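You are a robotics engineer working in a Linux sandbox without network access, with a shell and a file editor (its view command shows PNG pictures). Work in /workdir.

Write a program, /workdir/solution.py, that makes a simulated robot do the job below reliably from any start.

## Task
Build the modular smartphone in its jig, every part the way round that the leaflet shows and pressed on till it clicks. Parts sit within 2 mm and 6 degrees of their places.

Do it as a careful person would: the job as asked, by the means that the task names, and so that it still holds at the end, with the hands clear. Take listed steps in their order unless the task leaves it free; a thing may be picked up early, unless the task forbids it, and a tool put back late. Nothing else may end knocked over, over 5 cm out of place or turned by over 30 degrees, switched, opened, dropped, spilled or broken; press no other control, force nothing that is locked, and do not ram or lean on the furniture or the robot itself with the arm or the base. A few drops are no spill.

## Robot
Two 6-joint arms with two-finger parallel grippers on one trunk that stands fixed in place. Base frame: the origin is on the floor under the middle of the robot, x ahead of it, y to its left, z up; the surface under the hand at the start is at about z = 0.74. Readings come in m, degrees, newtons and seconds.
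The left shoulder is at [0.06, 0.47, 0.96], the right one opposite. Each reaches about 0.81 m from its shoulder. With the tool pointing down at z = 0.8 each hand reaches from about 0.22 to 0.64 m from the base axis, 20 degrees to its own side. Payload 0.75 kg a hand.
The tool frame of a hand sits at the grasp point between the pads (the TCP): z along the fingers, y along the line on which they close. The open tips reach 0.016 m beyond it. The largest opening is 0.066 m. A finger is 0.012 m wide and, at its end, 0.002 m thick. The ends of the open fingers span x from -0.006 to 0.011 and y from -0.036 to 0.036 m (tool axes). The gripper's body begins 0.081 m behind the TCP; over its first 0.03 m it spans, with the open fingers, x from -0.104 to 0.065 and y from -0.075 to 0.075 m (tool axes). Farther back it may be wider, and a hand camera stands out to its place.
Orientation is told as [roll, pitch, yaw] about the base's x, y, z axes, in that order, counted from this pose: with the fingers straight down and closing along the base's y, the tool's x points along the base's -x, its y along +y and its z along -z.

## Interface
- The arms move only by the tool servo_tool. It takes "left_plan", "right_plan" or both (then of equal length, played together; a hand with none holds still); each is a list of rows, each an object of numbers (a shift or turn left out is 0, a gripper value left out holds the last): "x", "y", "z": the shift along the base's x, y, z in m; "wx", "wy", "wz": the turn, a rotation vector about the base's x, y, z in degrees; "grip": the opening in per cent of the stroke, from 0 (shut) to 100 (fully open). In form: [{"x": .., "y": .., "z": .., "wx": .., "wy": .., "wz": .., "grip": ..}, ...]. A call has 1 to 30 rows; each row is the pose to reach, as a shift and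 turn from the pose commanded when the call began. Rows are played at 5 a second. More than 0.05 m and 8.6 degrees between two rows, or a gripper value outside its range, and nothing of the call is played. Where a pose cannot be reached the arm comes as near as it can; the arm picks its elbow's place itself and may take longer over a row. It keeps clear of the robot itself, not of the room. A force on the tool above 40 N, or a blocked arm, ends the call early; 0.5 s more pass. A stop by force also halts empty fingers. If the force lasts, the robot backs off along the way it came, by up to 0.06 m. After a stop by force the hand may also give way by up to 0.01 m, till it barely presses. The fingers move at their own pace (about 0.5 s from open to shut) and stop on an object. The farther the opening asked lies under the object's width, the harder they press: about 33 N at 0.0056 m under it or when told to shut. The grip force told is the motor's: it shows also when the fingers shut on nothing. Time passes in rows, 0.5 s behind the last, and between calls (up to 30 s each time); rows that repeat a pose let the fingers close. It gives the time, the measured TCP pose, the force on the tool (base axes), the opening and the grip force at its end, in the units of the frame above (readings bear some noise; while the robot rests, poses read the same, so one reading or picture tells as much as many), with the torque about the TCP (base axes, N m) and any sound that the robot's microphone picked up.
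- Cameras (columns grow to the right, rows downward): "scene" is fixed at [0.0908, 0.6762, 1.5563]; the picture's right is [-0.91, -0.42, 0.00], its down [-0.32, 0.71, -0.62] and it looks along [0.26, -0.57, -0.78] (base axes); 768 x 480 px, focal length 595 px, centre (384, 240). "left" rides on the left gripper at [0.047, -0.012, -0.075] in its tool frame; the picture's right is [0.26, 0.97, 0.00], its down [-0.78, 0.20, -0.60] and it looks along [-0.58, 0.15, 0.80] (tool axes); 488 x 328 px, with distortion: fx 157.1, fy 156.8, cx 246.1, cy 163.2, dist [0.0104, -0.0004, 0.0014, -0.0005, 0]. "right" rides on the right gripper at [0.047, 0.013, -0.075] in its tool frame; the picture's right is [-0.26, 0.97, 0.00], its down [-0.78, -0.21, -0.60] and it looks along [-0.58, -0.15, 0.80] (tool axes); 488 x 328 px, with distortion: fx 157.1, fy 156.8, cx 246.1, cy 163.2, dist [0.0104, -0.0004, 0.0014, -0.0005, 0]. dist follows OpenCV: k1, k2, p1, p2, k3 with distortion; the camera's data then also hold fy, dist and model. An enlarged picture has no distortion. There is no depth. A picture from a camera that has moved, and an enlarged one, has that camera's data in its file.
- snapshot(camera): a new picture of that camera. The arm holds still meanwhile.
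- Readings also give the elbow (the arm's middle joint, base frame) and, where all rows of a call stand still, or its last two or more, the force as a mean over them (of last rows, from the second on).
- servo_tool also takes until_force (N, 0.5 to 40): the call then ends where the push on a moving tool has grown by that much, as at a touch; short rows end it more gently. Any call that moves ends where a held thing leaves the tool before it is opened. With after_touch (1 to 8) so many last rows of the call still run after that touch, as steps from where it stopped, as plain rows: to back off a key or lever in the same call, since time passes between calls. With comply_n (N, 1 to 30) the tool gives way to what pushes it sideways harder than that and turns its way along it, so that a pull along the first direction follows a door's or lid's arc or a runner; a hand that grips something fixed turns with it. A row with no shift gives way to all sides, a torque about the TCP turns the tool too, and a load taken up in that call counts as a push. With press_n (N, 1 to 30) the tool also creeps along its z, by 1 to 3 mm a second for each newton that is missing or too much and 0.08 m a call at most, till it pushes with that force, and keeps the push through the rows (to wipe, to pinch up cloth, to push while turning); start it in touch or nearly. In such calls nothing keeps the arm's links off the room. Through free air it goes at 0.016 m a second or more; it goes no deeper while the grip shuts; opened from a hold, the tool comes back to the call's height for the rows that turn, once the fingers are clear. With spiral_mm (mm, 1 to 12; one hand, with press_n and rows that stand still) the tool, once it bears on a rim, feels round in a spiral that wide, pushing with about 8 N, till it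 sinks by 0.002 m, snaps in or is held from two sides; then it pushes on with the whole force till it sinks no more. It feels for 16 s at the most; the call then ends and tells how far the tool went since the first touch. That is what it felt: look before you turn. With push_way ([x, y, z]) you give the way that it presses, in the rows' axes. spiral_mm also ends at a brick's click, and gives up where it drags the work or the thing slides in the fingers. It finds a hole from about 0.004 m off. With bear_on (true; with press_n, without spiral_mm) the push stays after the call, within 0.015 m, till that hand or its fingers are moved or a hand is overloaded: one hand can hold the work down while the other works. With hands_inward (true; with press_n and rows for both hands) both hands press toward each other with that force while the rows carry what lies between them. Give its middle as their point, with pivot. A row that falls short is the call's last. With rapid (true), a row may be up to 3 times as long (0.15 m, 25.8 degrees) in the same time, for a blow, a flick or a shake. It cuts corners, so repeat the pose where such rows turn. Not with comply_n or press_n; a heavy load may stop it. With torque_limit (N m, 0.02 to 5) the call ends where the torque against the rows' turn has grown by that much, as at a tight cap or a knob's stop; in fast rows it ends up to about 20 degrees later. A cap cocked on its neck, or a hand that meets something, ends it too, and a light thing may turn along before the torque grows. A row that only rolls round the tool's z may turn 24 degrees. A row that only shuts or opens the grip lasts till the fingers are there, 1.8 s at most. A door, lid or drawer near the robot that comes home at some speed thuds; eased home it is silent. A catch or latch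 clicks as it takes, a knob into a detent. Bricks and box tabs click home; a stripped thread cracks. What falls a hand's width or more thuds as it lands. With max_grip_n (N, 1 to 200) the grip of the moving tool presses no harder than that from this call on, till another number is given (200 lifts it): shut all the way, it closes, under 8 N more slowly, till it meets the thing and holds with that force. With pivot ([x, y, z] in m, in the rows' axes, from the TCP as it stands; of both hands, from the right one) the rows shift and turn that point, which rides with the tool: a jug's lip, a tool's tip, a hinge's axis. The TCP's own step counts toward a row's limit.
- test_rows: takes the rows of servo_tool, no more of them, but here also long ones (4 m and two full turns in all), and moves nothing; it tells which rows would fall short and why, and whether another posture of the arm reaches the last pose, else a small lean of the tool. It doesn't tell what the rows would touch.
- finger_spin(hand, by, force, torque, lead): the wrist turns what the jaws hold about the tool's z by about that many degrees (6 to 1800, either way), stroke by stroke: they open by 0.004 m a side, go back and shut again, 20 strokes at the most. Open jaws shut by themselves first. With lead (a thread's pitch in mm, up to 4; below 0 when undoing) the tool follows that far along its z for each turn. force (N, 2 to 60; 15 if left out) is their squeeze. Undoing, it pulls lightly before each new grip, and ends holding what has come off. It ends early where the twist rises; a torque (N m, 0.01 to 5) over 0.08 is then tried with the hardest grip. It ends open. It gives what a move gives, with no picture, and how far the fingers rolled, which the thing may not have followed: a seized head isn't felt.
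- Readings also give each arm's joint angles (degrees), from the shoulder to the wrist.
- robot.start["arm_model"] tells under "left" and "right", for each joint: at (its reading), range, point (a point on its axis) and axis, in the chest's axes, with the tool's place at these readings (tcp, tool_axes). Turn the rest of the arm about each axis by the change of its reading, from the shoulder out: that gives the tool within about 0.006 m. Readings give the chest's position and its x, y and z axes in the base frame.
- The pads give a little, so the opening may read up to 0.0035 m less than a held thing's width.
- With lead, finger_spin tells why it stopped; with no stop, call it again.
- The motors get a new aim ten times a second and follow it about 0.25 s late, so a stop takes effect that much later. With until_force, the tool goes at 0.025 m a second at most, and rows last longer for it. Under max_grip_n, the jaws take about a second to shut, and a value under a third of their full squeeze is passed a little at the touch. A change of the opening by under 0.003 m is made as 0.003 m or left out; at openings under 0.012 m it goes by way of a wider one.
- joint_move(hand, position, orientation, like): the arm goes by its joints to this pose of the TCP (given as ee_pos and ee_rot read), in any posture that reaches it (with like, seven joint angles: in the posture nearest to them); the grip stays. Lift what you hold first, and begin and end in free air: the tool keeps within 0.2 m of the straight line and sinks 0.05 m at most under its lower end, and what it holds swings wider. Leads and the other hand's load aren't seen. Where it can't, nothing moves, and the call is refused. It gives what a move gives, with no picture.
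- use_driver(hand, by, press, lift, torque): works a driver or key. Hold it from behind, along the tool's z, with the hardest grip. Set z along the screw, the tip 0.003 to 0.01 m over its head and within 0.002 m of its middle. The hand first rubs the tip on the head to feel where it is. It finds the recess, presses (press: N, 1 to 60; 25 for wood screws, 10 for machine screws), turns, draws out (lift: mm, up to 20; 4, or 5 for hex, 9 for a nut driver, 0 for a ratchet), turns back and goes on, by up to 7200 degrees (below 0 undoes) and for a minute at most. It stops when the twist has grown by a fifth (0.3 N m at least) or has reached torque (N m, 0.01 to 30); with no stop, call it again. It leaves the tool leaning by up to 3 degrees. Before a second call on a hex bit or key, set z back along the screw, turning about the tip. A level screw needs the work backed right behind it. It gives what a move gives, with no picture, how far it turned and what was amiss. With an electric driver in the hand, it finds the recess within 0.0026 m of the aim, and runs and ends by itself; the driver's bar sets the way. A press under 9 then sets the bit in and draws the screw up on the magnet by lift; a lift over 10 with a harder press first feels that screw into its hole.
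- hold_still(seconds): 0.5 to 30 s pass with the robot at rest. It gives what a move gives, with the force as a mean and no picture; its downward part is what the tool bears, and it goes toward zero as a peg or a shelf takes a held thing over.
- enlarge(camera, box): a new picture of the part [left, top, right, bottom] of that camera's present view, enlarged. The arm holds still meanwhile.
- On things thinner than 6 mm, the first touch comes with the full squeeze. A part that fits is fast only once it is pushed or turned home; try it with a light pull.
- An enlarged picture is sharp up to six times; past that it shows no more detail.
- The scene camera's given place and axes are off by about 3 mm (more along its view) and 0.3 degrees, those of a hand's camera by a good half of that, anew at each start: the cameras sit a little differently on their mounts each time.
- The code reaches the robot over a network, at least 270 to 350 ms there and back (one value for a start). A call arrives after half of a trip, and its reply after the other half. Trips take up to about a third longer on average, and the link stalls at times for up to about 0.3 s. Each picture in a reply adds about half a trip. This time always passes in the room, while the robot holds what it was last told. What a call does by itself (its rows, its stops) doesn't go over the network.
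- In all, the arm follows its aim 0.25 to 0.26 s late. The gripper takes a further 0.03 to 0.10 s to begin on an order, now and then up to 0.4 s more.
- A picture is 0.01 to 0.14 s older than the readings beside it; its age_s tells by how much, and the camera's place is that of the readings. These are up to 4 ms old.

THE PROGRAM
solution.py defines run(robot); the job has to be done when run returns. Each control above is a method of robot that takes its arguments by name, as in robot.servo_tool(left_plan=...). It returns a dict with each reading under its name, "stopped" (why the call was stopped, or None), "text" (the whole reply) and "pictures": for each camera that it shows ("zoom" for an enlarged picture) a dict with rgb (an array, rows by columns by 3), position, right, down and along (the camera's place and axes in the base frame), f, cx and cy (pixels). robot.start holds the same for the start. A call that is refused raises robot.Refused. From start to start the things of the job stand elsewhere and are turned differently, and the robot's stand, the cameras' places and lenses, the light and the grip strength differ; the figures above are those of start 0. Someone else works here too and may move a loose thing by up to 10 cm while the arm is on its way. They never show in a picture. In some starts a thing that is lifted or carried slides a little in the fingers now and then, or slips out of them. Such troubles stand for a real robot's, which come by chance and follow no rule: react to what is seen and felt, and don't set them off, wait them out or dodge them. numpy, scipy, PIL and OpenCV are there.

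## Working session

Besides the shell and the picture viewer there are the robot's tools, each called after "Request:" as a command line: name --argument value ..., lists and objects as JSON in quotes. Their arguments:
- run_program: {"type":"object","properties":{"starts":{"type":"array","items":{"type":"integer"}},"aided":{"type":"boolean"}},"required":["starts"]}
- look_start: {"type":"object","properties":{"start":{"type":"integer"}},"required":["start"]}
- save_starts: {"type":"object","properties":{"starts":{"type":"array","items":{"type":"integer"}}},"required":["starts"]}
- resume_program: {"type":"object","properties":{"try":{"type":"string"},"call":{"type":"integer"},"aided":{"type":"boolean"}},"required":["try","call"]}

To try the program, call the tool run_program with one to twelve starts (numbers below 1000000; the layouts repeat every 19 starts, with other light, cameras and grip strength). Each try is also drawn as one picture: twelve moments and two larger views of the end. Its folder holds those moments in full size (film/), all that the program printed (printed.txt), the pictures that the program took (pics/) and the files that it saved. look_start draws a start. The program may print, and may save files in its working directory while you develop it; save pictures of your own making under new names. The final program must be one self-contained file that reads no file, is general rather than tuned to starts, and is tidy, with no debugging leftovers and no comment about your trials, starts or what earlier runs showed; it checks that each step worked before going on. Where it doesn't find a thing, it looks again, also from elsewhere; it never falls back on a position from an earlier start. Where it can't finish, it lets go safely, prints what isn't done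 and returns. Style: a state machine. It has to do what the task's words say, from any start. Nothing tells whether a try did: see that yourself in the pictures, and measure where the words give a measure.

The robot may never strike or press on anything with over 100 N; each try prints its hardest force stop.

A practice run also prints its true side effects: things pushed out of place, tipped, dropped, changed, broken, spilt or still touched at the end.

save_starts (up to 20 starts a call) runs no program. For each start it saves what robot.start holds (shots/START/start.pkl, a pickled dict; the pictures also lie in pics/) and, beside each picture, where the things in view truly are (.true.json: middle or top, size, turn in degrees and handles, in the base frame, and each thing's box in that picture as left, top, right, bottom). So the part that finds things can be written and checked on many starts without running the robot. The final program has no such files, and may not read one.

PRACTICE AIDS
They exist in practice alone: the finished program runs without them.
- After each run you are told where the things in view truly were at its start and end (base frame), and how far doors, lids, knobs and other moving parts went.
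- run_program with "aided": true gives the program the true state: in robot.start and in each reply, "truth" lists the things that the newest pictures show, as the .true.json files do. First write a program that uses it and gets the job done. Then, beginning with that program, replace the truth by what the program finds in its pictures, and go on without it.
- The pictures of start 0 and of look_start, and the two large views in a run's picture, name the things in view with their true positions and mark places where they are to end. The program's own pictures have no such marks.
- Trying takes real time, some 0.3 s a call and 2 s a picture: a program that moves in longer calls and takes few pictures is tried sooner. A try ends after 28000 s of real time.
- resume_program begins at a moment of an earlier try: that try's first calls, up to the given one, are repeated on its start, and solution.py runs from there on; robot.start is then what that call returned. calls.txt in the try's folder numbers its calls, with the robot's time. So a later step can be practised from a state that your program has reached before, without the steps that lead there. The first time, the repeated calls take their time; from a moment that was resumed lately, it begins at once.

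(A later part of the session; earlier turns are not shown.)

View /workdir/tmp/m0.png

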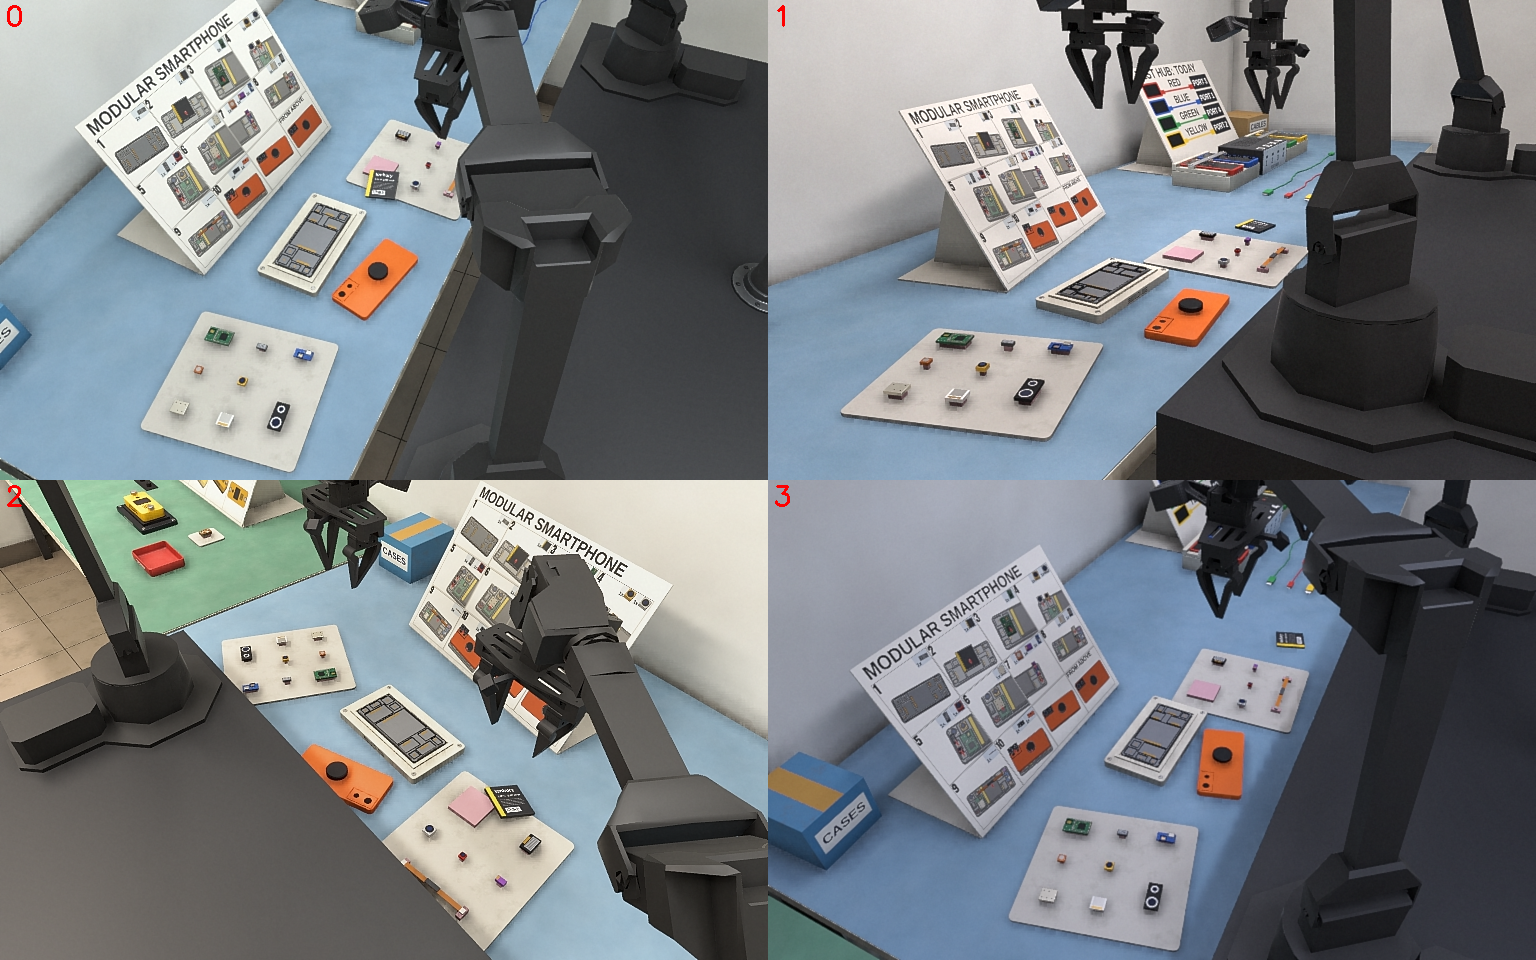

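View /workdir/tmp/m1.png

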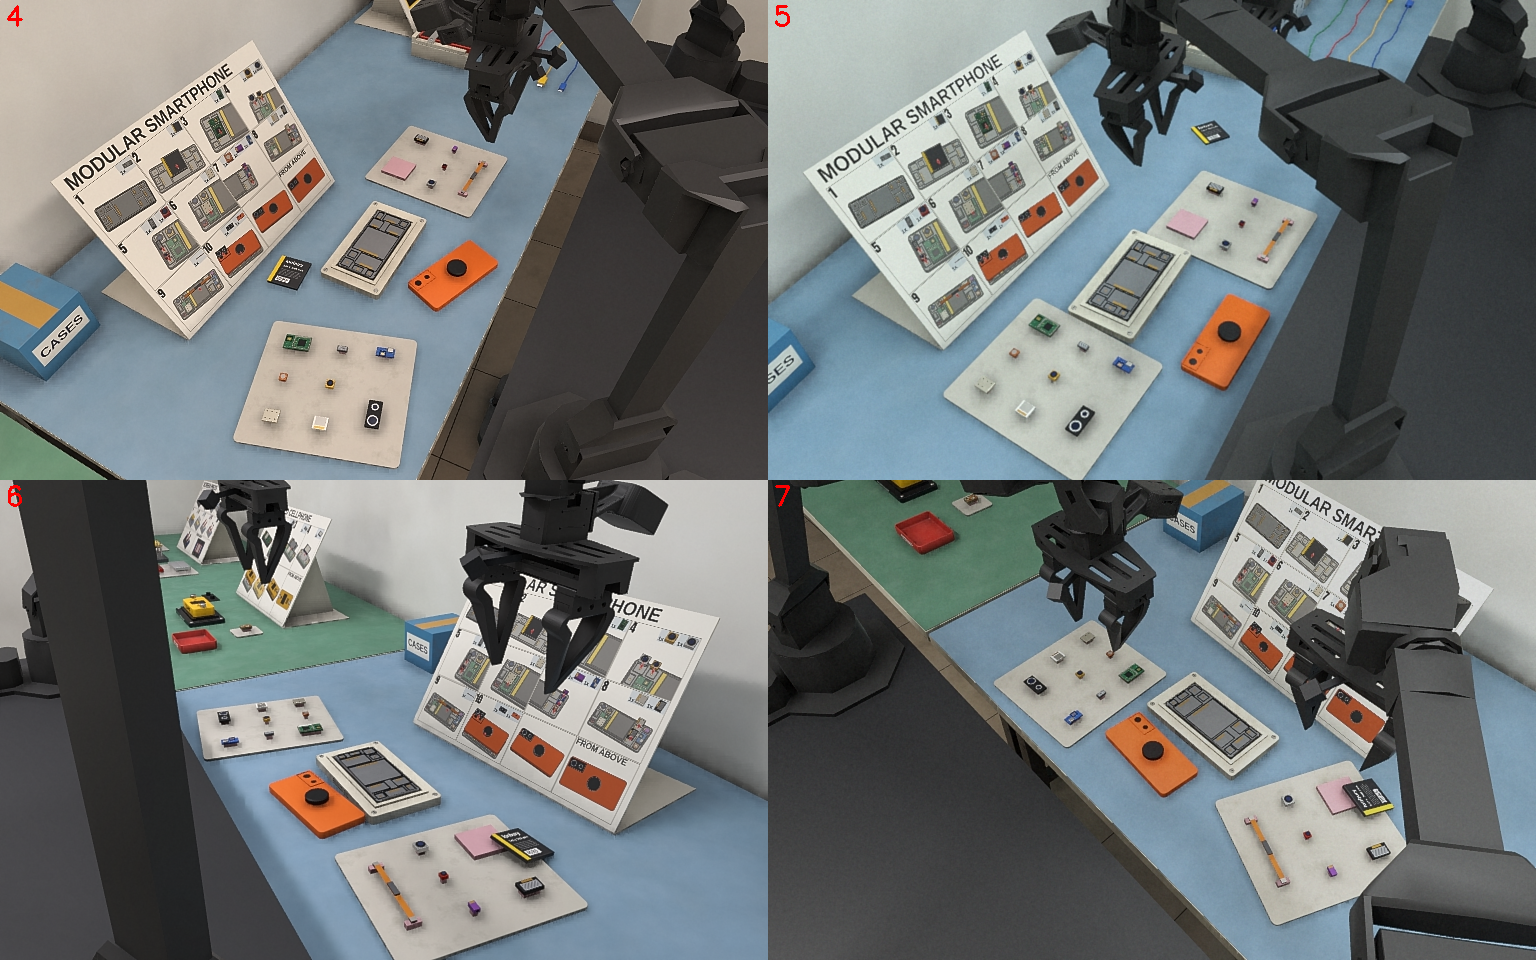

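View /workdir/tmp/m2.png

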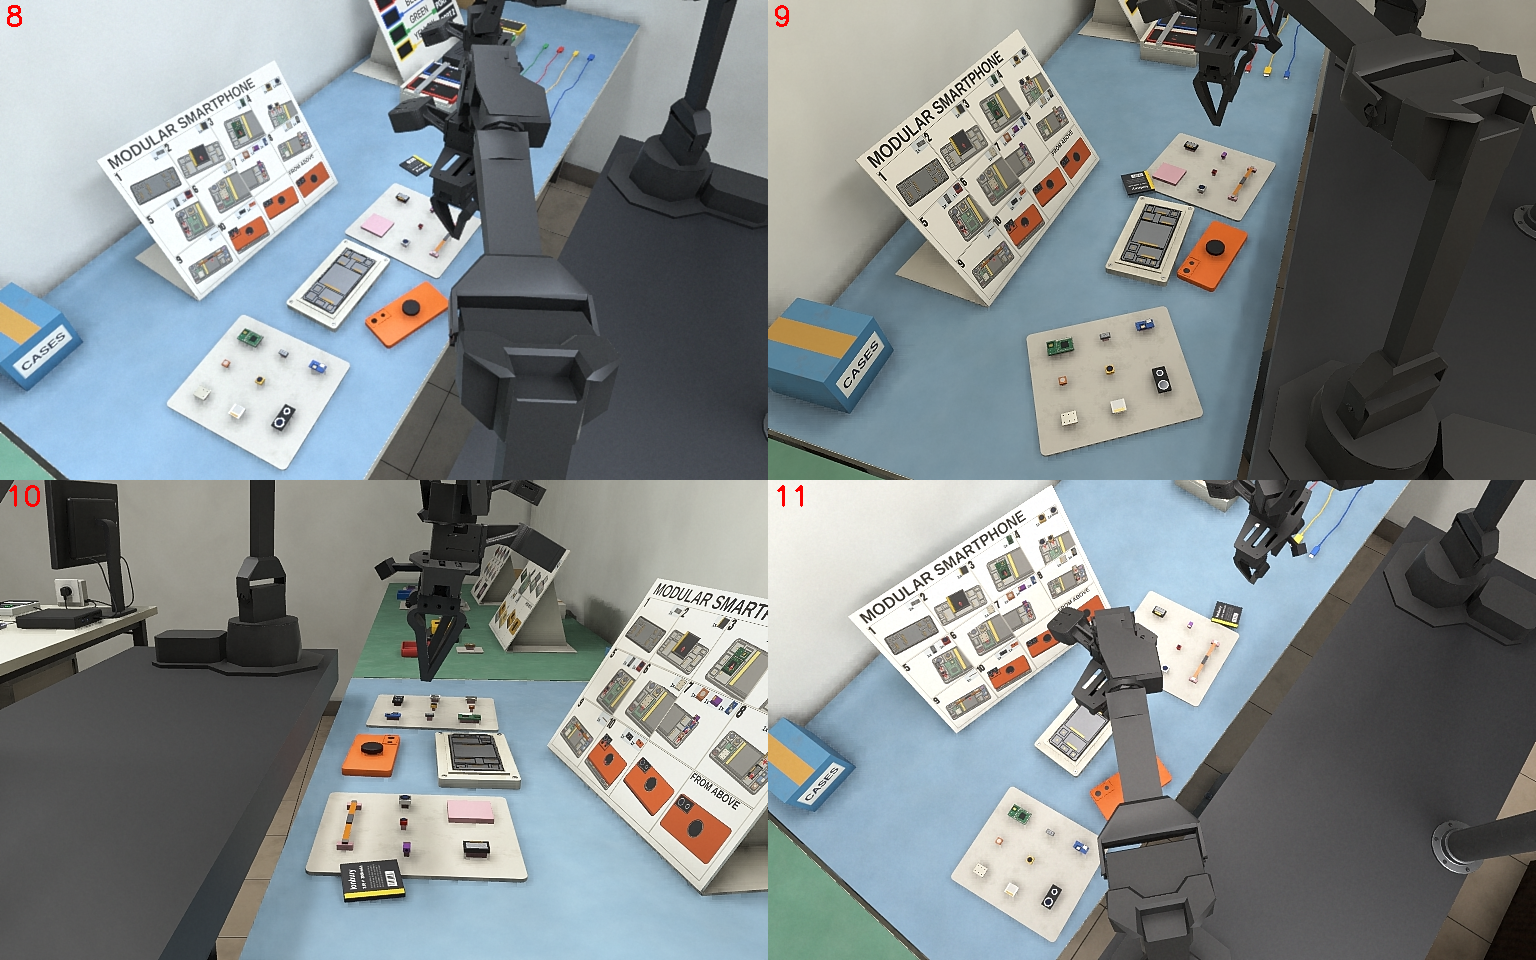

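View /workdir/tmp/m3.png

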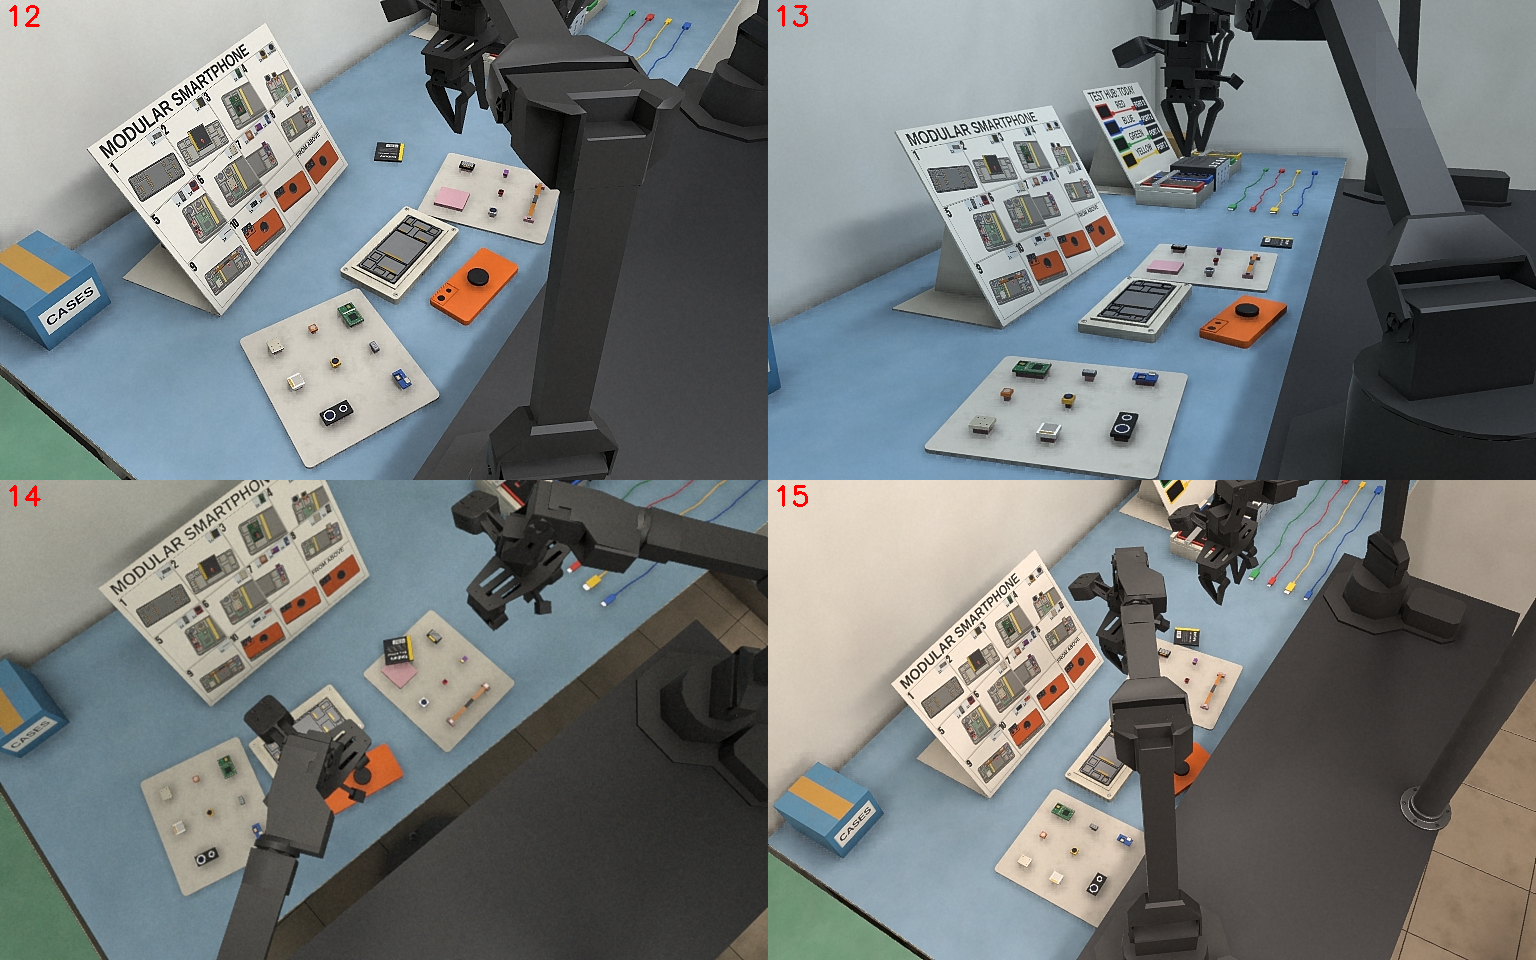

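View /workdir/tmp/m4.png

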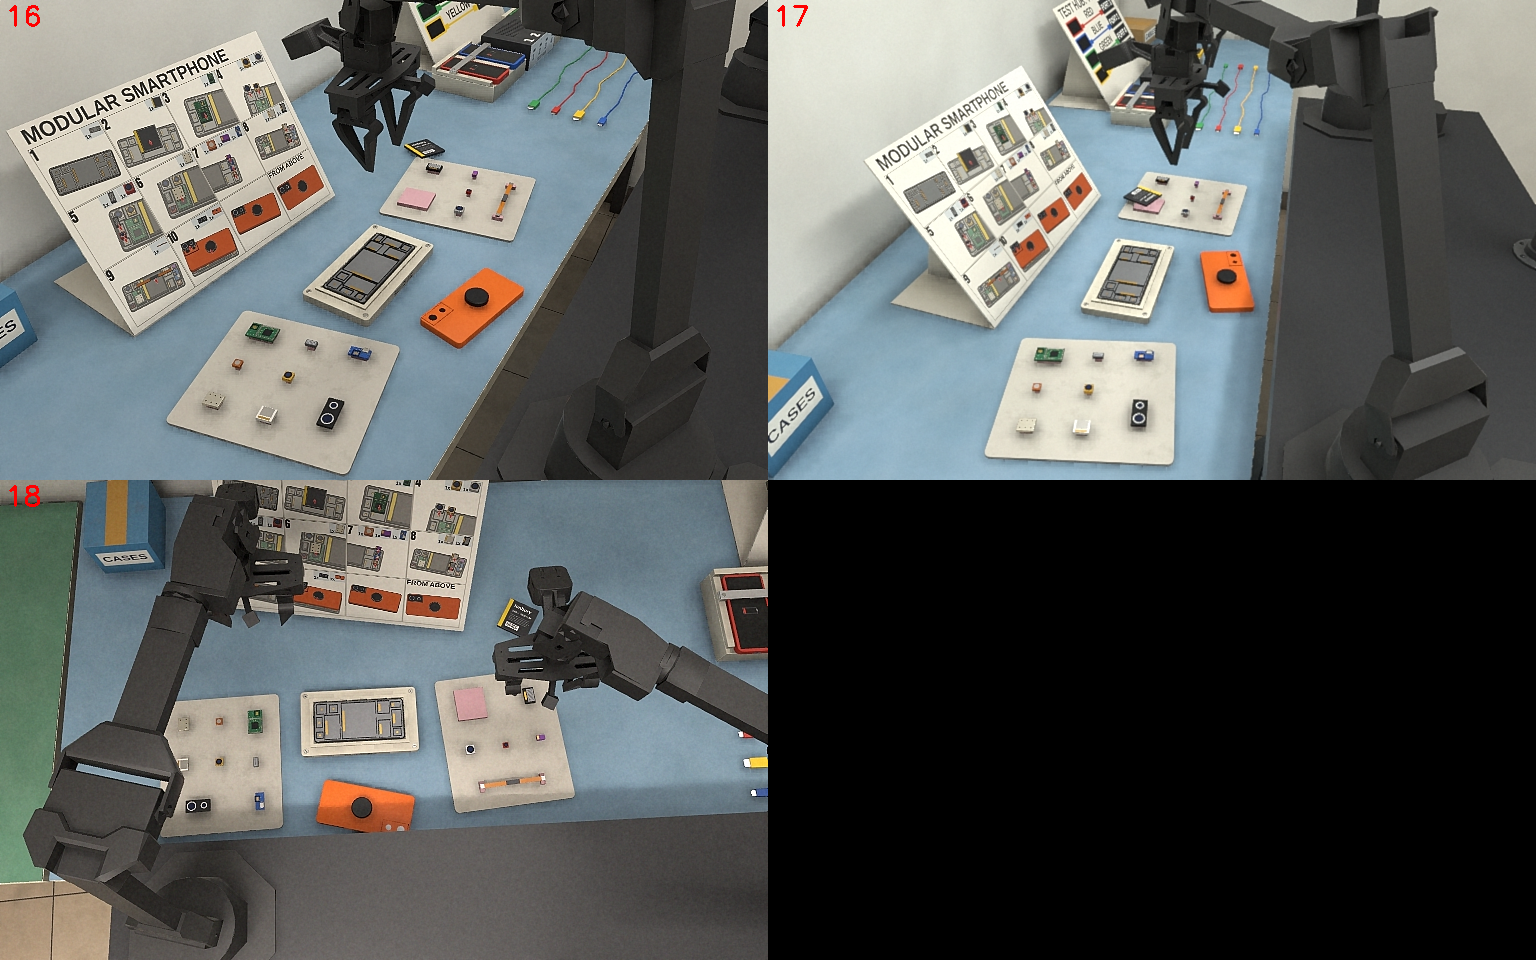

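```bash
cd /workdir; cat > tmp/tr.py <<'E'
import json,glob
for s in range(19):
    T={}
    for c in ['scene','left','right']:
        for t in json.load(open(f'shots/{s}/pics/000_{c}.true.json'))['things']:
            T[t['name']]=t
    print(s,len(T))
    for n in T:
        if n in('slim black battery','orange back shell','module board','green logic board') or s==0 and False or n not in ['blue socket board','large silver camera','gold camera','small red camera','grey earpiece','black speaker box','white card reader','purple headphone module','copper vibration module','chip shield','amber flex strip','black lens bezel']:
            t=T[n];print('   ',n,t['centre'],t['yaw'],t['tilt'],t['foot_top_z'],t['size'] if s==0 else '',{k:v for k,v in t.items() if k not in('name','centre','yaw','tilt','foot_top_z','size','box')} or '')
E
python3 tmp/tr.py
```

```text
0 16
    slim black battery [0.421, -0.032, 0.751] -166.0 13 [0.74, 0.762] [0.056, 0.06, 0.006] 
    green logic board [0.512, 0.367, 0.754] -81.0 0 [0.752, 0.757] [0.024, 0.04, 0.005] 
    orange back shell [0.344, 0.163, 0.751] -102.0 0 [0.74, 0.762] [0.152, 0.072, 0.022] 
    module board [0.377, -0.115, 0.746] -91.0 0 [0.74, 0.752] [0.2, 0.23, 0.012] 
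1 16
    slim black battery [0.397, -0.167, 0.743] 169.0 0 [0.74, 0.745]  
    green logic board [0.534, 0.481, 0.754] -71.0 0 [0.752, 0.757]  
    orange back shell [0.322, 0.262, 0.751] -83.0 0 [0.74, 0.762]  
    module board [0.374, 0.011, 0.746] -88.0 0 [0.74, 0.752]  
2 16
    slim black battery [0.403, 0.024, 0.751] -23.0 13 [0.74, 0.762]  
    green logic board [0.354, 0.432, 0.754] -115.0 0 [0.752, 0.757]  
    orange back shell [0.237, 0.221, 0.751] 112.0 0 [0.74, 0.762]  
    module board [0.297, 0.0, 0.746] -83.0 0 [0.74, 0.752]  
3 16
    slim black battery [0.3, -0.275, 0.743] -71.0 0 [0.74, 0.745]  
    green logic board [0.445, 0.375, 0.754] -75.0 0 [0.752, 0.757]  
    orange back shell [0.3, 0.146, 0.751] -73.0 0 [0.74, 0.762]  
    smartphone frame [0.423, 0.14, 0.757] -90.0 0 [0.754, 0.76]  
4 16
    slim black battery [0.578, 0.306, 0.743] -172.0 0 [0.74, 0.745]  
    green logic board [0.484, 0.423, 0.754] -72.0 0 [0.752, 0.757]  
    orange back shell [0.327, 0.182, 0.751] -112.0 0 [0.74, 0.762]  
    module board [0.464, -0.061, 0.746] -92.0 0 [0.74, 0.752]  
5 16
    slim black battery [0.485, -0.179, 0.743] -124.0 0 [0.74, 0.745]  
    green logic board [0.491, 0.377, 0.754] -93.0 0 [0.752, 0.757]  
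    orange back shell [0.25, 0.267, 0.751] -92.0 0 [0.74, 0.762]  
    module board [0.338, 0.042, 0.746] -93.0 0 [0.74, 0.752]  
6 16
    slim black battery [0.505, -0.199, 0.752] 11.0 15 [0.74, 0.763]  
    green logic board [0.399, 0.233, 0.754] -100.0 0 [0.752, 0.757]  
    orange back shell [0.321, 0.024, 0.751] -82.0 0 [0.74, 0.762]  
    module board [0.4, -0.206, 0.746] -95.0 0 [0.74, 0.752]  
7 16
    slim black battery [0.541, -0.216, 0.753] 72.0 17 [0.74, 0.765]  
    green logic board [0.445, 0.206, 0.754] -87.0 0 [0.752, 0.757]  
    orange back shell [0.36, 0.062, 0.751] -94.0 0 [0.74, 0.762]  
    module board [0.438, -0.202, 0.746] -113.0 0 [0.74, 0.752]  
8 16
    slim black battery [0.577, -0.361, 0.743] 75.0 0 [0.74, 0.745]  
    green logic board [0.583, 0.229, 0.754] -86.0 0 [0.752, 0.757]  
    orange back shell [0.376, 0.034, 0.751] -111.0 0 [0.74, 0.762]  
    module board [0.477, -0.173, 0.746] -93.0 0 [0.74, 0.752]  
    smartphone frame [0.523, 0.04, 0.757] -90.0 0 [0.754, 0.76]  
9 16
    slim black battery [0.497, 0.001, 0.748] 34.0 0 [0.745, 0.751]  
    green logic board [0.487, 0.407, 0.754] -58.0 0 [0.752, 0.757]  
    orange back shell [0.307, 0.144, 0.751] -102.0 0 [0.74, 0.762]  
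    smartphone frame [0.423, 0.14, 0.757] -90.0 0 [0.754, 0.76]  
10 16
    slim black battery [0.293, -0.106, 0.746] 101.0 6 [0.74, 0.752]  
    green logic board [0.43, 0.424, 0.754] -94.0 0 [0.752, 0.757]  
    orange back shell [0.27, 0.251, 0.751] -94.0 0 [0.74, 0.762]  
    module board [0.337, 0.008, 0.746] -90.0 0 [0.74, 0.752]  
11 16
    slim black battery [0.387, -0.2, 0.745] -70.0 5 [0.74, 0.751]  
    green logic board [0.457, 0.408, 0.754] -82.0 0 [0.752, 0.757]  
    orange back shell [0.322, 0.235, 0.751] -109.0 0 [0.74, 0.762]  
    smartphone frame [0.473, 0.19, 0.757] -90.0 0 [0.754, 0.76]  
12 16
    slim black battery [0.605, -0.091, 0.743] 28.0 0 [0.74, 0.745]  
    green logic board [0.408, 0.3, 0.754] -114.0 0 [0.752, 0.757]  
    orange back shell [0.287, 0.134, 0.751] -95.0 0 [0.74, 0.762]  
    module board [0.369, -0.085, 0.746] -77.0 0 [0.74, 0.752]  
13 16
    slim black battery [0.277, -0.368, 0.743] 93.0 0 [0.74, 0.745]  
    green logic board [0.475, 0.271, 0.754] -83.0 0 [0.752, 0.757]  
    orange back shell [0.267, 0.033, 0.751] -103.0 0 [0.74, 0.762]  
    smartphone frame [0.423, 0.04, 0.757] -90.0 0 [0.754, 0.76]  
14 16
    slim black battery [0.5, -0.155, 0.753] 58.0 16 [0.74, 0.767]  
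    green logic board [0.517, 0.243, 0.754] -102.0 0 [0.752, 0.757]  
    orange back shell [0.346, 0.061, 0.751] -99.0 0 [0.74, 0.762]  
    smartphone frame [0.473, 0.09, 0.757] -90.0 0 [0.754, 0.76]  
15 16
    slim black battery [0.409, -0.233, 0.745] 116.0 4 [0.74, 0.751]  
    green logic board [0.382, 0.306, 0.754] -88.0 0 [0.752, 0.757]  
    orange back shell [0.235, 0.11, 0.751] -110.0 0 [0.74, 0.762]  
    smartphone frame [0.373, 0.14, 0.757] -90.0 0 [0.754, 0.76]  
16 16
    slim black battery [0.581, -0.128, 0.746] -115.0 4 [0.74, 0.751]  
    green logic board [0.525, 0.426, 0.754] -77.0 0 [0.752, 0.757]  
    orange back shell [0.311, 0.228, 0.751] -103.0 0 [0.74, 0.762]  
    smartphone frame [0.473, 0.24, 0.757] -90.0 0 [0.754, 0.76]  
17 16
    slim black battery [0.468, -0.167, 0.755] 68.0 0 [0.752, 0.758]  
    green logic board [0.486, 0.293, 0.754] -79.0 0 [0.752, 0.757]  
    orange back shell [0.266, 0.056, 0.751] 106.0 0 [0.74, 0.762]  
    smartphone frame [0.423, 0.09, 0.757] -90.0 0 [0.754, 0.76]  
18 16
    slim black battery [0.551, -0.051, 0.743] -120.0 0 [0.74, 0.745]  
    green logic board [0.381, 0.415, 0.754] -89.0 0 [0.752, 0.757]  
    orange back shell [0.224, 0.236, 0.751] 76.0 0 [0.74, 0.762]  
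    module board [0.333, -0.001, 0.746] -85.0 0 [0.74, 0.752]  
```

```bash
cd /workdir; cat > solution.py <<'E'
def run(robot):
    import os
    print(os.getcwd(), dir(robot))
    for box in ([0,20,340,340],[10,100,170,240],[100,70,260,210],[190,30,350,170],[70,170,230,340],[170,120,340,280],[295,215,440,330],[160,300,410,480],[370,130,545,245],[410,260,530,355]):
        r=robot.enlarge(camera="scene",box=box)
        p=r["pictures"]["zoom"]
        print(box,p["rgb"].shape,{k:v for k,v in p.items() if k!="rgb"}, r["text"], list(r))
    for t in robot.start["truth"]: print(t)
E
```

```text
(no output)
```

Request:
run_program --starts '[16]' --aided true

```text
start 16: the program ran to its end; ended at 6 s after 10 calls; force stops 0; side effects: none; picture: runs/003_start16/film.png
truly, at the start (base frame, m): slim black battery middle [0.581, -0.128, 0.746], turned -115.0 degrees; green logic board middle [0.525, 0.426, 0.754], turned -77.0 degrees; blue socket board middle [0.395, 0.392, 0.755], turned -77.0 degrees; large silver camera middle [0.425, 0.038, 0.755], turned -80.0 degrees; gold camera middle [0.449, 0.47, 0.755], turned -77.0 degrees; small red camera middle [0.436, -0.021, 0.755], turned -80.0 degrees; grey earpiece middle [0.457, 0.411, 0.754], turned -77.0 degrees; black speaker box middle [0.524, -0.061, 0.755], turned -80.0 degrees; white card reader middle [0.435, 0.529, 0.754], turned -77.0 degrees; purple headphone module middle [0.451, -0.079, 0.755], turned -80.0 degrees; copper vibration module middle [0.517, 0.486, 0.754], turned -77.0 degrees; chip shield middle [0.503, 0.545, 0.754], turned -77.0 degrees; amber flex strip middle [0.374, -0.032, 0.755], turned -80.0 degrees; orange back shell middle [0.311, 0.228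, 0.751], turned -103.0 degrees; black lens bezel middle [0.373, 0.489, 0.754], turned -77.0 degrees; smartphone frame middle [0.473, 0.24, 0.757], turned -90.0 degrees
truly, at the end (base frame, m): slim black battery middle [0.581, -0.128, 0.746], turned -115.0 degrees; green logic board middle [0.525, 0.426, 0.754], turned -77.0 degrees; blue socket board middle [0.395, 0.392, 0.755], turned -77.0 degrees; large silver camera middle [0.425, 0.038, 0.755], turned -80.0 degrees; gold camera middle [0.449, 0.47, 0.755], turned -77.0 degrees; small red camera middle [0.436, -0.021, 0.755], turned -80.0 degrees; grey earpiece middle [0.457, 0.411, 0.754], turned -77.0 degrees; black speaker box middle [0.524, -0.061, 0.755], turned -80.0 degrees; white card reader middle [0.435, 0.529, 0.754], turned -77.0 degrees; purple headphone module middle [0.451, -0.079, 0.755], turned -80.0 degrees; copper vibration module middle [0.517, 0.486, 0.754], turned -77.0 degrees; chip shield middle [0.503, 0.545, 0.754], turned -77.0 degrees; amber flex strip middle [0.374, -0.032, 0.755], turned -80.0 degrees; orange back shell middle [0.311, 0.228, 0.751], turned -103.0 degrees; black lens bezel middle [0.373, 0.489, 0.754], turned -77.0 degrees; smartphone frame middle [0.473, 0.24, 0.757], turned -90.0 degrees
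it has an f, cx and cy of its own ['stopped', 'text', '5.05 times; it has an f, cx and cy of its own', 'truth', 'pictures']
{'name': 'slim black battery', 'centre': [0.581, -0.128, 0.746], 'size': [0.056, 0.06, 0.006], 'yaw': -115.0, 'tilt': 4, 'foot_top_z': [0.74, 0.751]}
{'name': 'green logic board', 'centre': [0.525, 0.426, 0.754], 'size': [0.024, 0.04, 0.005], 'yaw': -77.0, 'tilt': 0, 'foot_top_z': [0.752, 0.757]}
{'name': 'blue socket board', 'centre': [0.395, 0.392, 0.755], 'size': [0.015, 0.028, 0.006], 'yaw': -77.0, 'tilt': 0, 'foot_top_z': [0.752, 0.758]}
{'name': 'large silver camera', 'centre': [0.425, 0.038, 0.755], 'size': [0.015, 0.015, 0.007], 'yaw': -80.0, 'tilt': 0, 'foot_top_z': [0.752, 0.759]}
{'name': 'gold camera', 'centre': [0.449, 0.47, 0.755], 'size': [0.012, 0.012, 0.006], 'yaw': -77.0, 'tilt': 0, 'foot_top_z': [0.752, 0.758]}
{'name': 'small red camera', 'centre': [0.436, -0.021, 0.755], 'size': [0.009, 0.009, 0.006], 'yaw': -80.0, 'tilt': 0, 'foot_top_z': [0.752, 0.758]}
{'name': 'grey earpiece', 'centre': [0.457, 0.411, 0.754], 'size': [0.008, 0.016, 0.005], 'yaw': -77.0, 'tilt': 0, 'foot_top_z': [0.752, 0.757]}
{'name': 'black speaker box', 'centre': [0.524, -0.061, 0.755], 'size': [0.018, 0.028, 0.006], 'yaw': -80.0, 'tilt': 0, 'foot_top_z': [0.752, 0.757]}
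{'name': 'white card reader', 'centre': [0.435, 0.529, 0.754], 'size': [0.018, 0.02, 0.004], 'yaw': -77.0, 'tilt': 0, 'foot_top_z': [0.752, 0.756]}
{'name': 'purple headphone module', 'centre': [0.451, -0.079, 0.755], 'size': [0.014, 0.008, 0.006], 'yaw': -80.0, 'tilt': 0, 'foot_top_z': [0.752, 0.757]}
{'name': 'copper vibration module', 'centre': [0.517, 0.486, 0.754], 'size': [0.011, 0.011, 0.004], 'yaw': -77.0, 'tilt': 0, 'foot_top_z': [0.752, 0.756]}
{'name': 'chip shield', 'centre': [0.503, 0.545, 0.754], 'size': [0.018, 0.022, 0.004], 'yaw': -77.0, 'tilt': 0, 'foot_top_z': [0.752, 0.756]}
{'name': 'amber flex strip', 'centre': [0.374, -0.032, 0.755], 'size': [0.107, 0.007, 0.006], 'yaw': -80.0, 'tilt': 0, 'foot_top_z': [0.752, 0.758]}
{'name': 'orange back shell', 'centre': [0.311, 0.228, 0.751], 'size': [0.152, 0.072, 0.022], 'yaw': -103.0, 'tilt': 0, 'foot_top_z': [0.74, 0.762]}
{'name': 'black lens bezel', 'centre': [0.373, 0.489, 0.754], 'size': [0.04, 0.02, 0.004], 'yaw': -77.0, 'tilt': 0, 'foot_top_z': [0.752, 0.756]}
{'name': 'smartphone frame', 'centre': [0.473, 0.24, 0.757], 'size': [0.152, 0.072, 0.006], 'yaw': -90.0, 'tilt': 0, 'foot_top_z': [0.754, 0.76]}
```

```bash
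cd /workdir; ls -R runs/003_start16; head -c 2500 runs/003_start16/printed.txt; cat runs/003_start16/calls.txt
```

```text
runs/003_start16:
calls.txt
film
film.png
pics
printed.txt
solution.py

runs/003_start16/film:
00_0s.png
01_0s.png
02_0s.png
03_5s.png
04_5s.png
05_5s.png
06_5s.png
07_5s.png
08_5s.png
09_6s.png
10_6s.png
11_6s.png

runs/003_start16/pics:
000_left.json
000_left.png
000_right.json
000_right.png
000_scene.json
000_scene.png
001_zoom.json
001_zoom.png
002_zoom.json
002_zoom.png
003_zoom.json
003_zoom.png
004_zoom.json
004_zoom.png
005_zoom.json
005_zoom.png
006_zoom.json
006_zoom.png
007_zoom.json
007_zoom.png
008_zoom.json
008_zoom.png
009_zoom.json
009_zoom.png
010_zoom.json
010_zoom.png
/workdir/runs/003_start16 ['Refused', '__class__', '__copy__', '__deepcopy__', '__delattr__', '__dict__', '__dir__', '__doc__', '__eq__', '__firstlineno__', '__format__', '__ge__', '__getattr__', '__getattribute__', '__getstate__', '__gt__', '__hash__', '__init__', '__init_subclass__', '__le__', '__lt__', '__module__', '__ne__', '__new__', '__reduce__', '__reduce_ex__', '__repr__', '__setattr__', '__sizeof__', '__static_attributes__', '__str__', '__subclasshook__', '__weakref__', '_answer', '_n', 'start']
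[0, 20, 340, 340] (480, 768, 3) {'position': array([0.0621, 0.8773, 1.3854]), 'right': array([-0.8583, -0.5132,  0.    ]), 'down': array([-0.3099,  0.5183, -0.7971]), 'along': array([ 0.409 , -0.6841, -0.6039]), 'f': 985.6, 'cx': 576.0, 'cy': 330.0, 'age_s': 0.052} 1.50 times; it has an f, cx and cy of its own ['stopped', 'text', '1.50 times; it has an f, cx and cy of its own', 'truth', 'pictures']
[10, 100, 170, 240] (480, 768, 3) {'position': array([0.0621, 0.8773, 1.3854]), 'right': array([-0.8583, -0.5132,  0.    ]), 'down': array([-0.3099,  0.5183, -0.7971]), 'along': array([ 0.409 , -0.6841, -0.6039]), 'f': 2252.8, 'cx': 1316.6, 'cy': 480.0, 'age_s': 0.049} 3.43 times; it has an f, cx and cy of its own ['stopped', 'text', '3.43 times; it has an f, cx and cy of its own', 'truth', 'pictures']
[100, 70, 260, 210] (480, 768, 3) {'position': array([0.0621, 0.8773, 1.3854]), 'right': array([-0.8583, -0.5132,  0.    ]), 'down': array([-0.3099,  0.5183, -0.7971]), 'along': array([ 0.409 , -0.6841, -0.6039]), 'f': 2252.8, 'cx': 1083.4, 'cy': 582.9, 'age_s': 0.032} 3.43 times; it has an f, cx and cy of its own ['stopped', 'text', '3.43 times; it has an f, cx and cy of its own', 'truth', 'pictures']
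[190, 30, 350, 170] (480, 768, 3) {'position': array([0.0621, 0.8773, 1.3854]), 'right': array([-0.8583, -0.5132,  0.    ]), 'down': array([-0.3099,  0.5183, -0.7971]), 'along': array([ 0.409 , -0.6841, -0.6039]), 'f': 2252.8, 'cx': 774.9, 'cy': 720.0, 'age_s': 0.029} 3.43 times; it has an f, cx and cy of its own ['stopped', 'text', '3.43 times; it has an f, cx and cy of its own', 'truth', 'pictures']
[70, 170, 230, 340] (480, 768, 3) {'position': array([0.0621, 0.8773, 1.3854]), 'right': array([-0.8583, -0.5132,  0.    ]), 'down': array([-0.3099,  0.5183, -0.7971]), 'along': array([ 0.409 , -0.6841, -0.6039]), 'f': 1855.3, 'cx': 1044.7, 'cy': 197.6, 'age_s': 0.039} 2.82 times; it has an f, cx and cy of its own ['stopped', 'text', '2.82 times; it has an f, cx and c1 0.2 s enlarge
2 0.8 s enlarge
3 1.4 s enlarge
4 1.9 s enlarge
5 2.5 s enlarge
6 3.1 s enlarge
7 3.6 s enlarge
8 4.1 s enlarge
9 4.7 s enlarge
10 5.2 s enlarge
```

View /workdir/runs/003_start16/film.png

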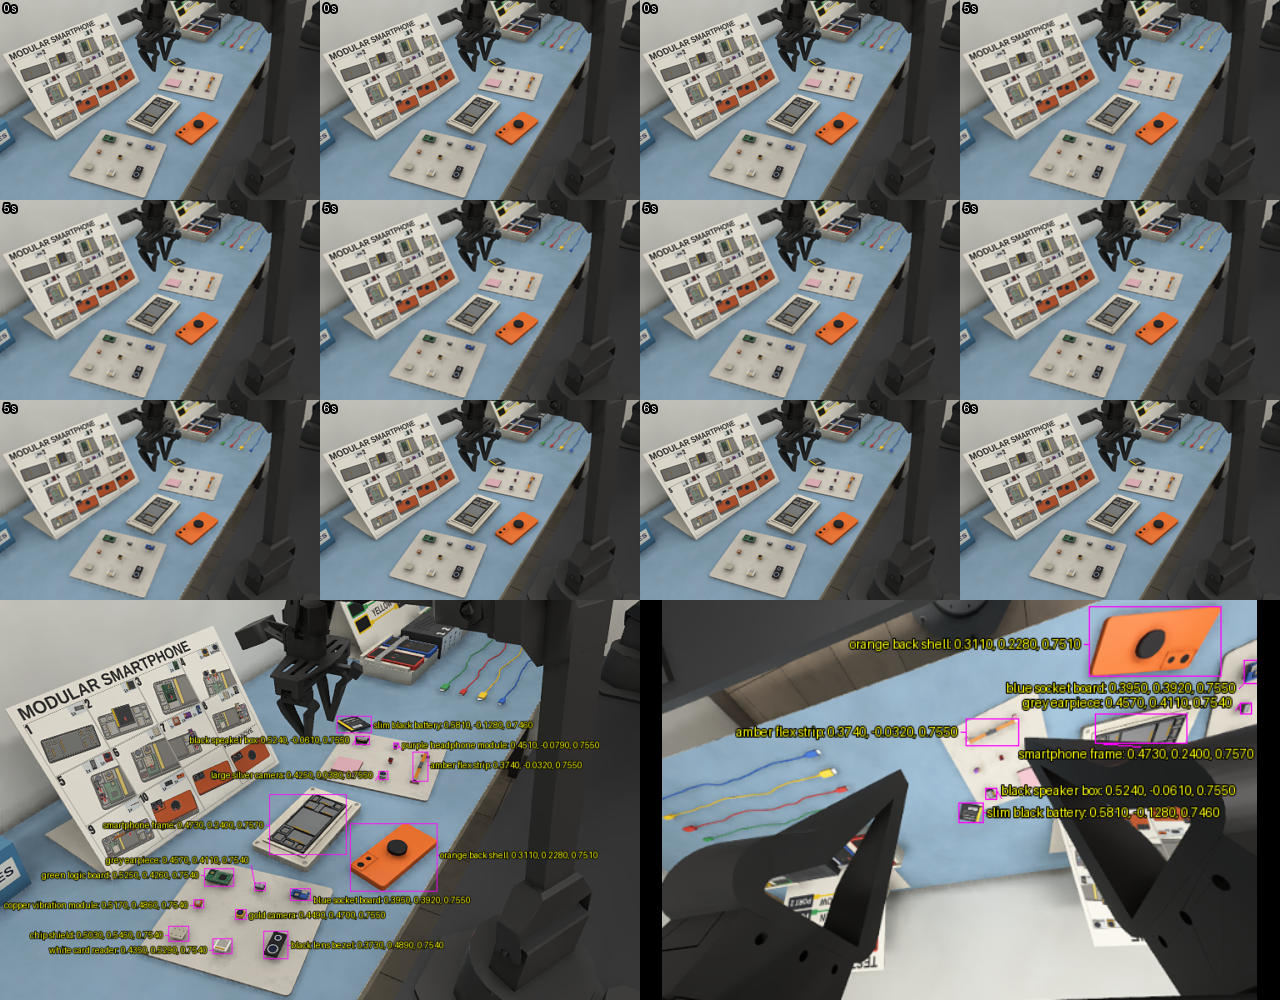

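```bash
cd /workdir; cat > tmp/mo.py <<'E'
import sys, numpy as np
from PIL import Image, ImageDraw
# usage: mo.py out cols width files...
out,cols,w=sys.argv[1],int(sys.argv[2]),int(sys.argv[3])
fs=sys.argv[4:]
ims=[Image.open(f).convert('RGB') for f in fs]
h=max(int(i.height*w/i.width) for i in ims)
rows=(len(ims)+cols-1)//cols
M=Image.new('RGB',(cols*w,rows*h))
for k,(i,f) in enumerate(zip(ims,fs)):
    i=i.resize((w,int(i.height*w/i.width)),Image.LANCZOS)
    ImageDraw.Draw(i).text((3,3),f.split('/')[-1][:-4],fill=(255,0,255))
    M.paste(i,((k%cols)*w,(k//cols)*h))
M.save(out)
E
P=runs/003_start16/pics; python3 tmp/mo.py tmp/a.png 2 768 $P/00[2-5]_zoom.png; python3 tmp/mo.py tmp/b.png 2 768 $P/00[6-9]_zoom.png
```

```text
(no output)
```

View /workdir/tmp/a.png

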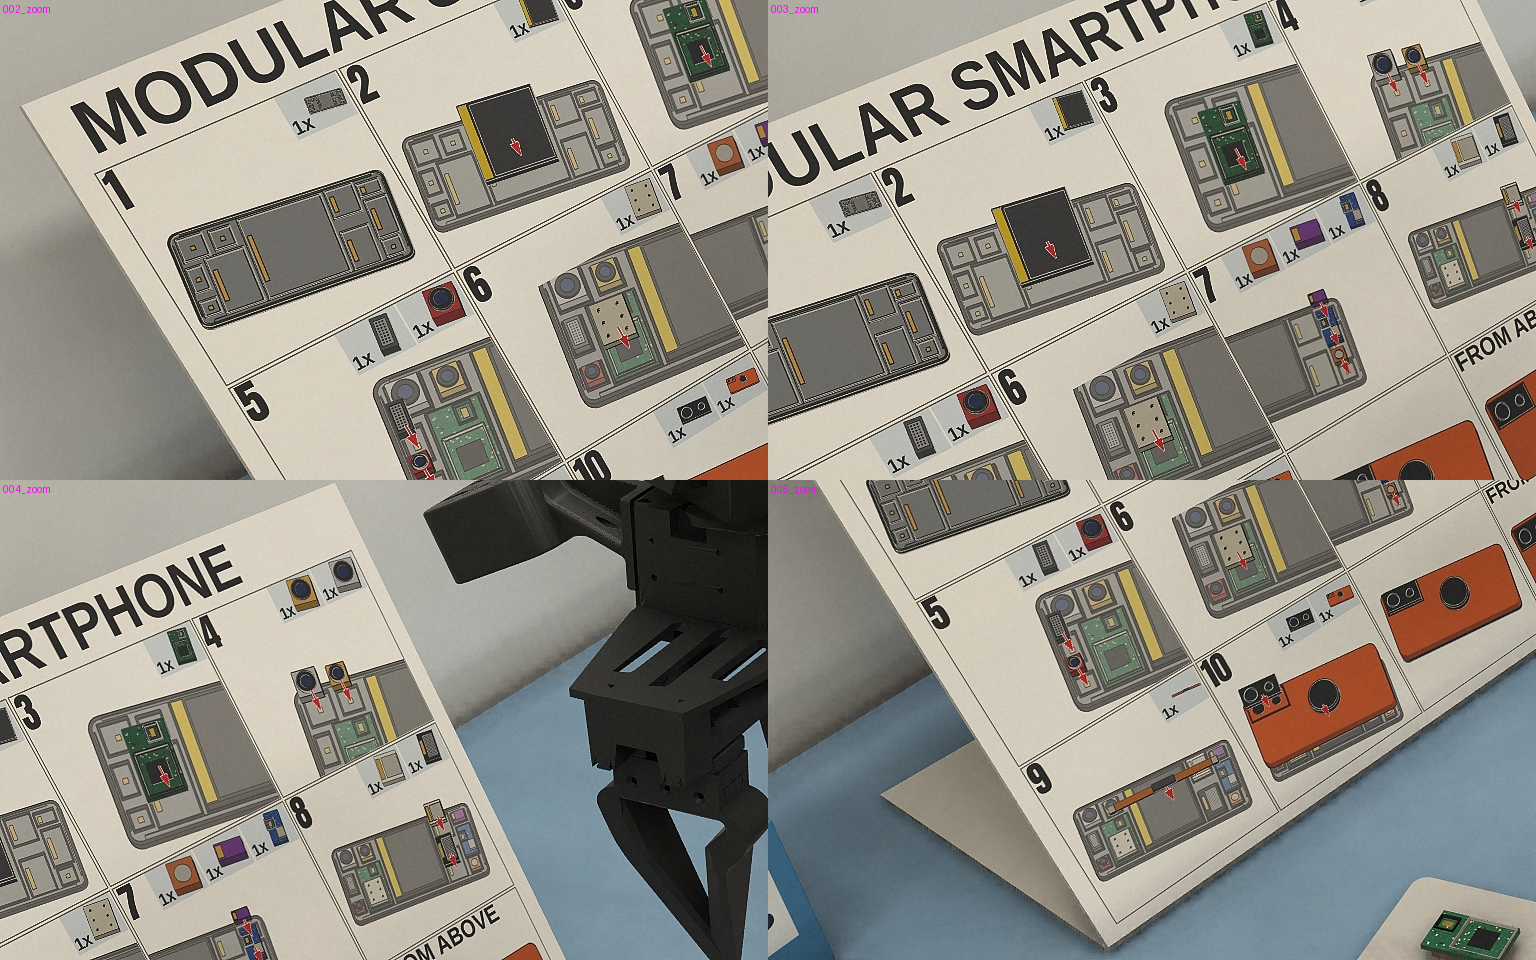

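View /workdir/tmp/b.png

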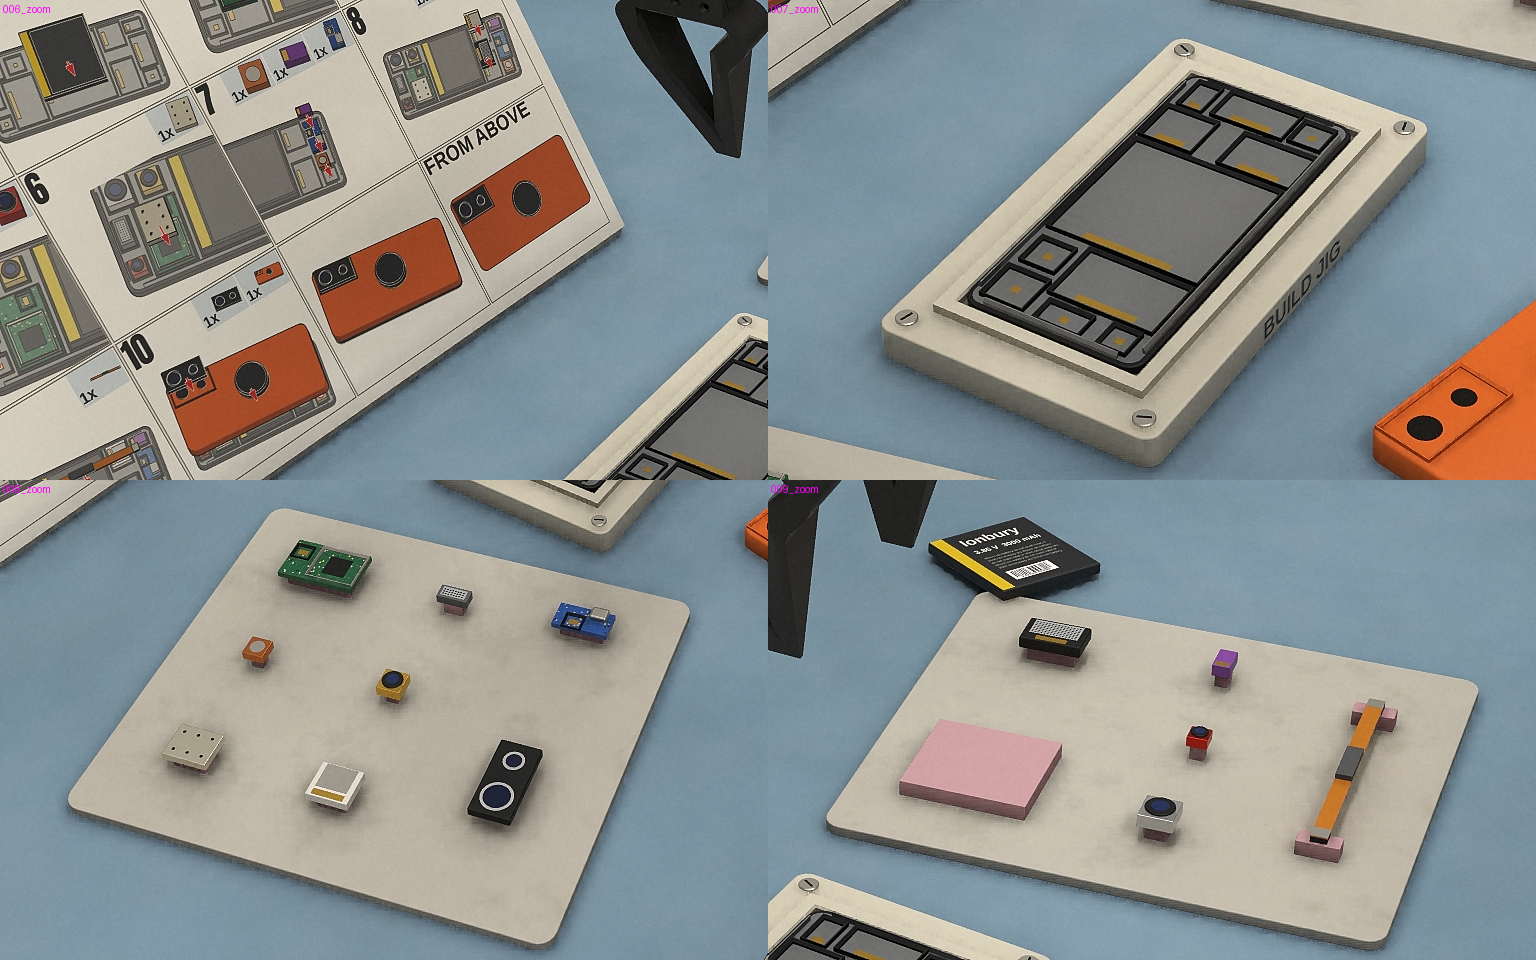

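```bash
cd /workdir; cat > solution.py <<'E'
import pickle
def run(robot):
    out=[]
    for (l,t) in [(0,100),(110,70),(190,25),(20,170),(120,140),(215,95),(60,225),(160,200),(215,150),(100,265)]:
        r=robot.enlarge(camera="scene",box=[l,t,l+128,t+80])
        out.append(r["pictures"]["zoom"])
    pickle.dump(out,open("z.pkl","wb"))
E
```

```text
(no output)
```

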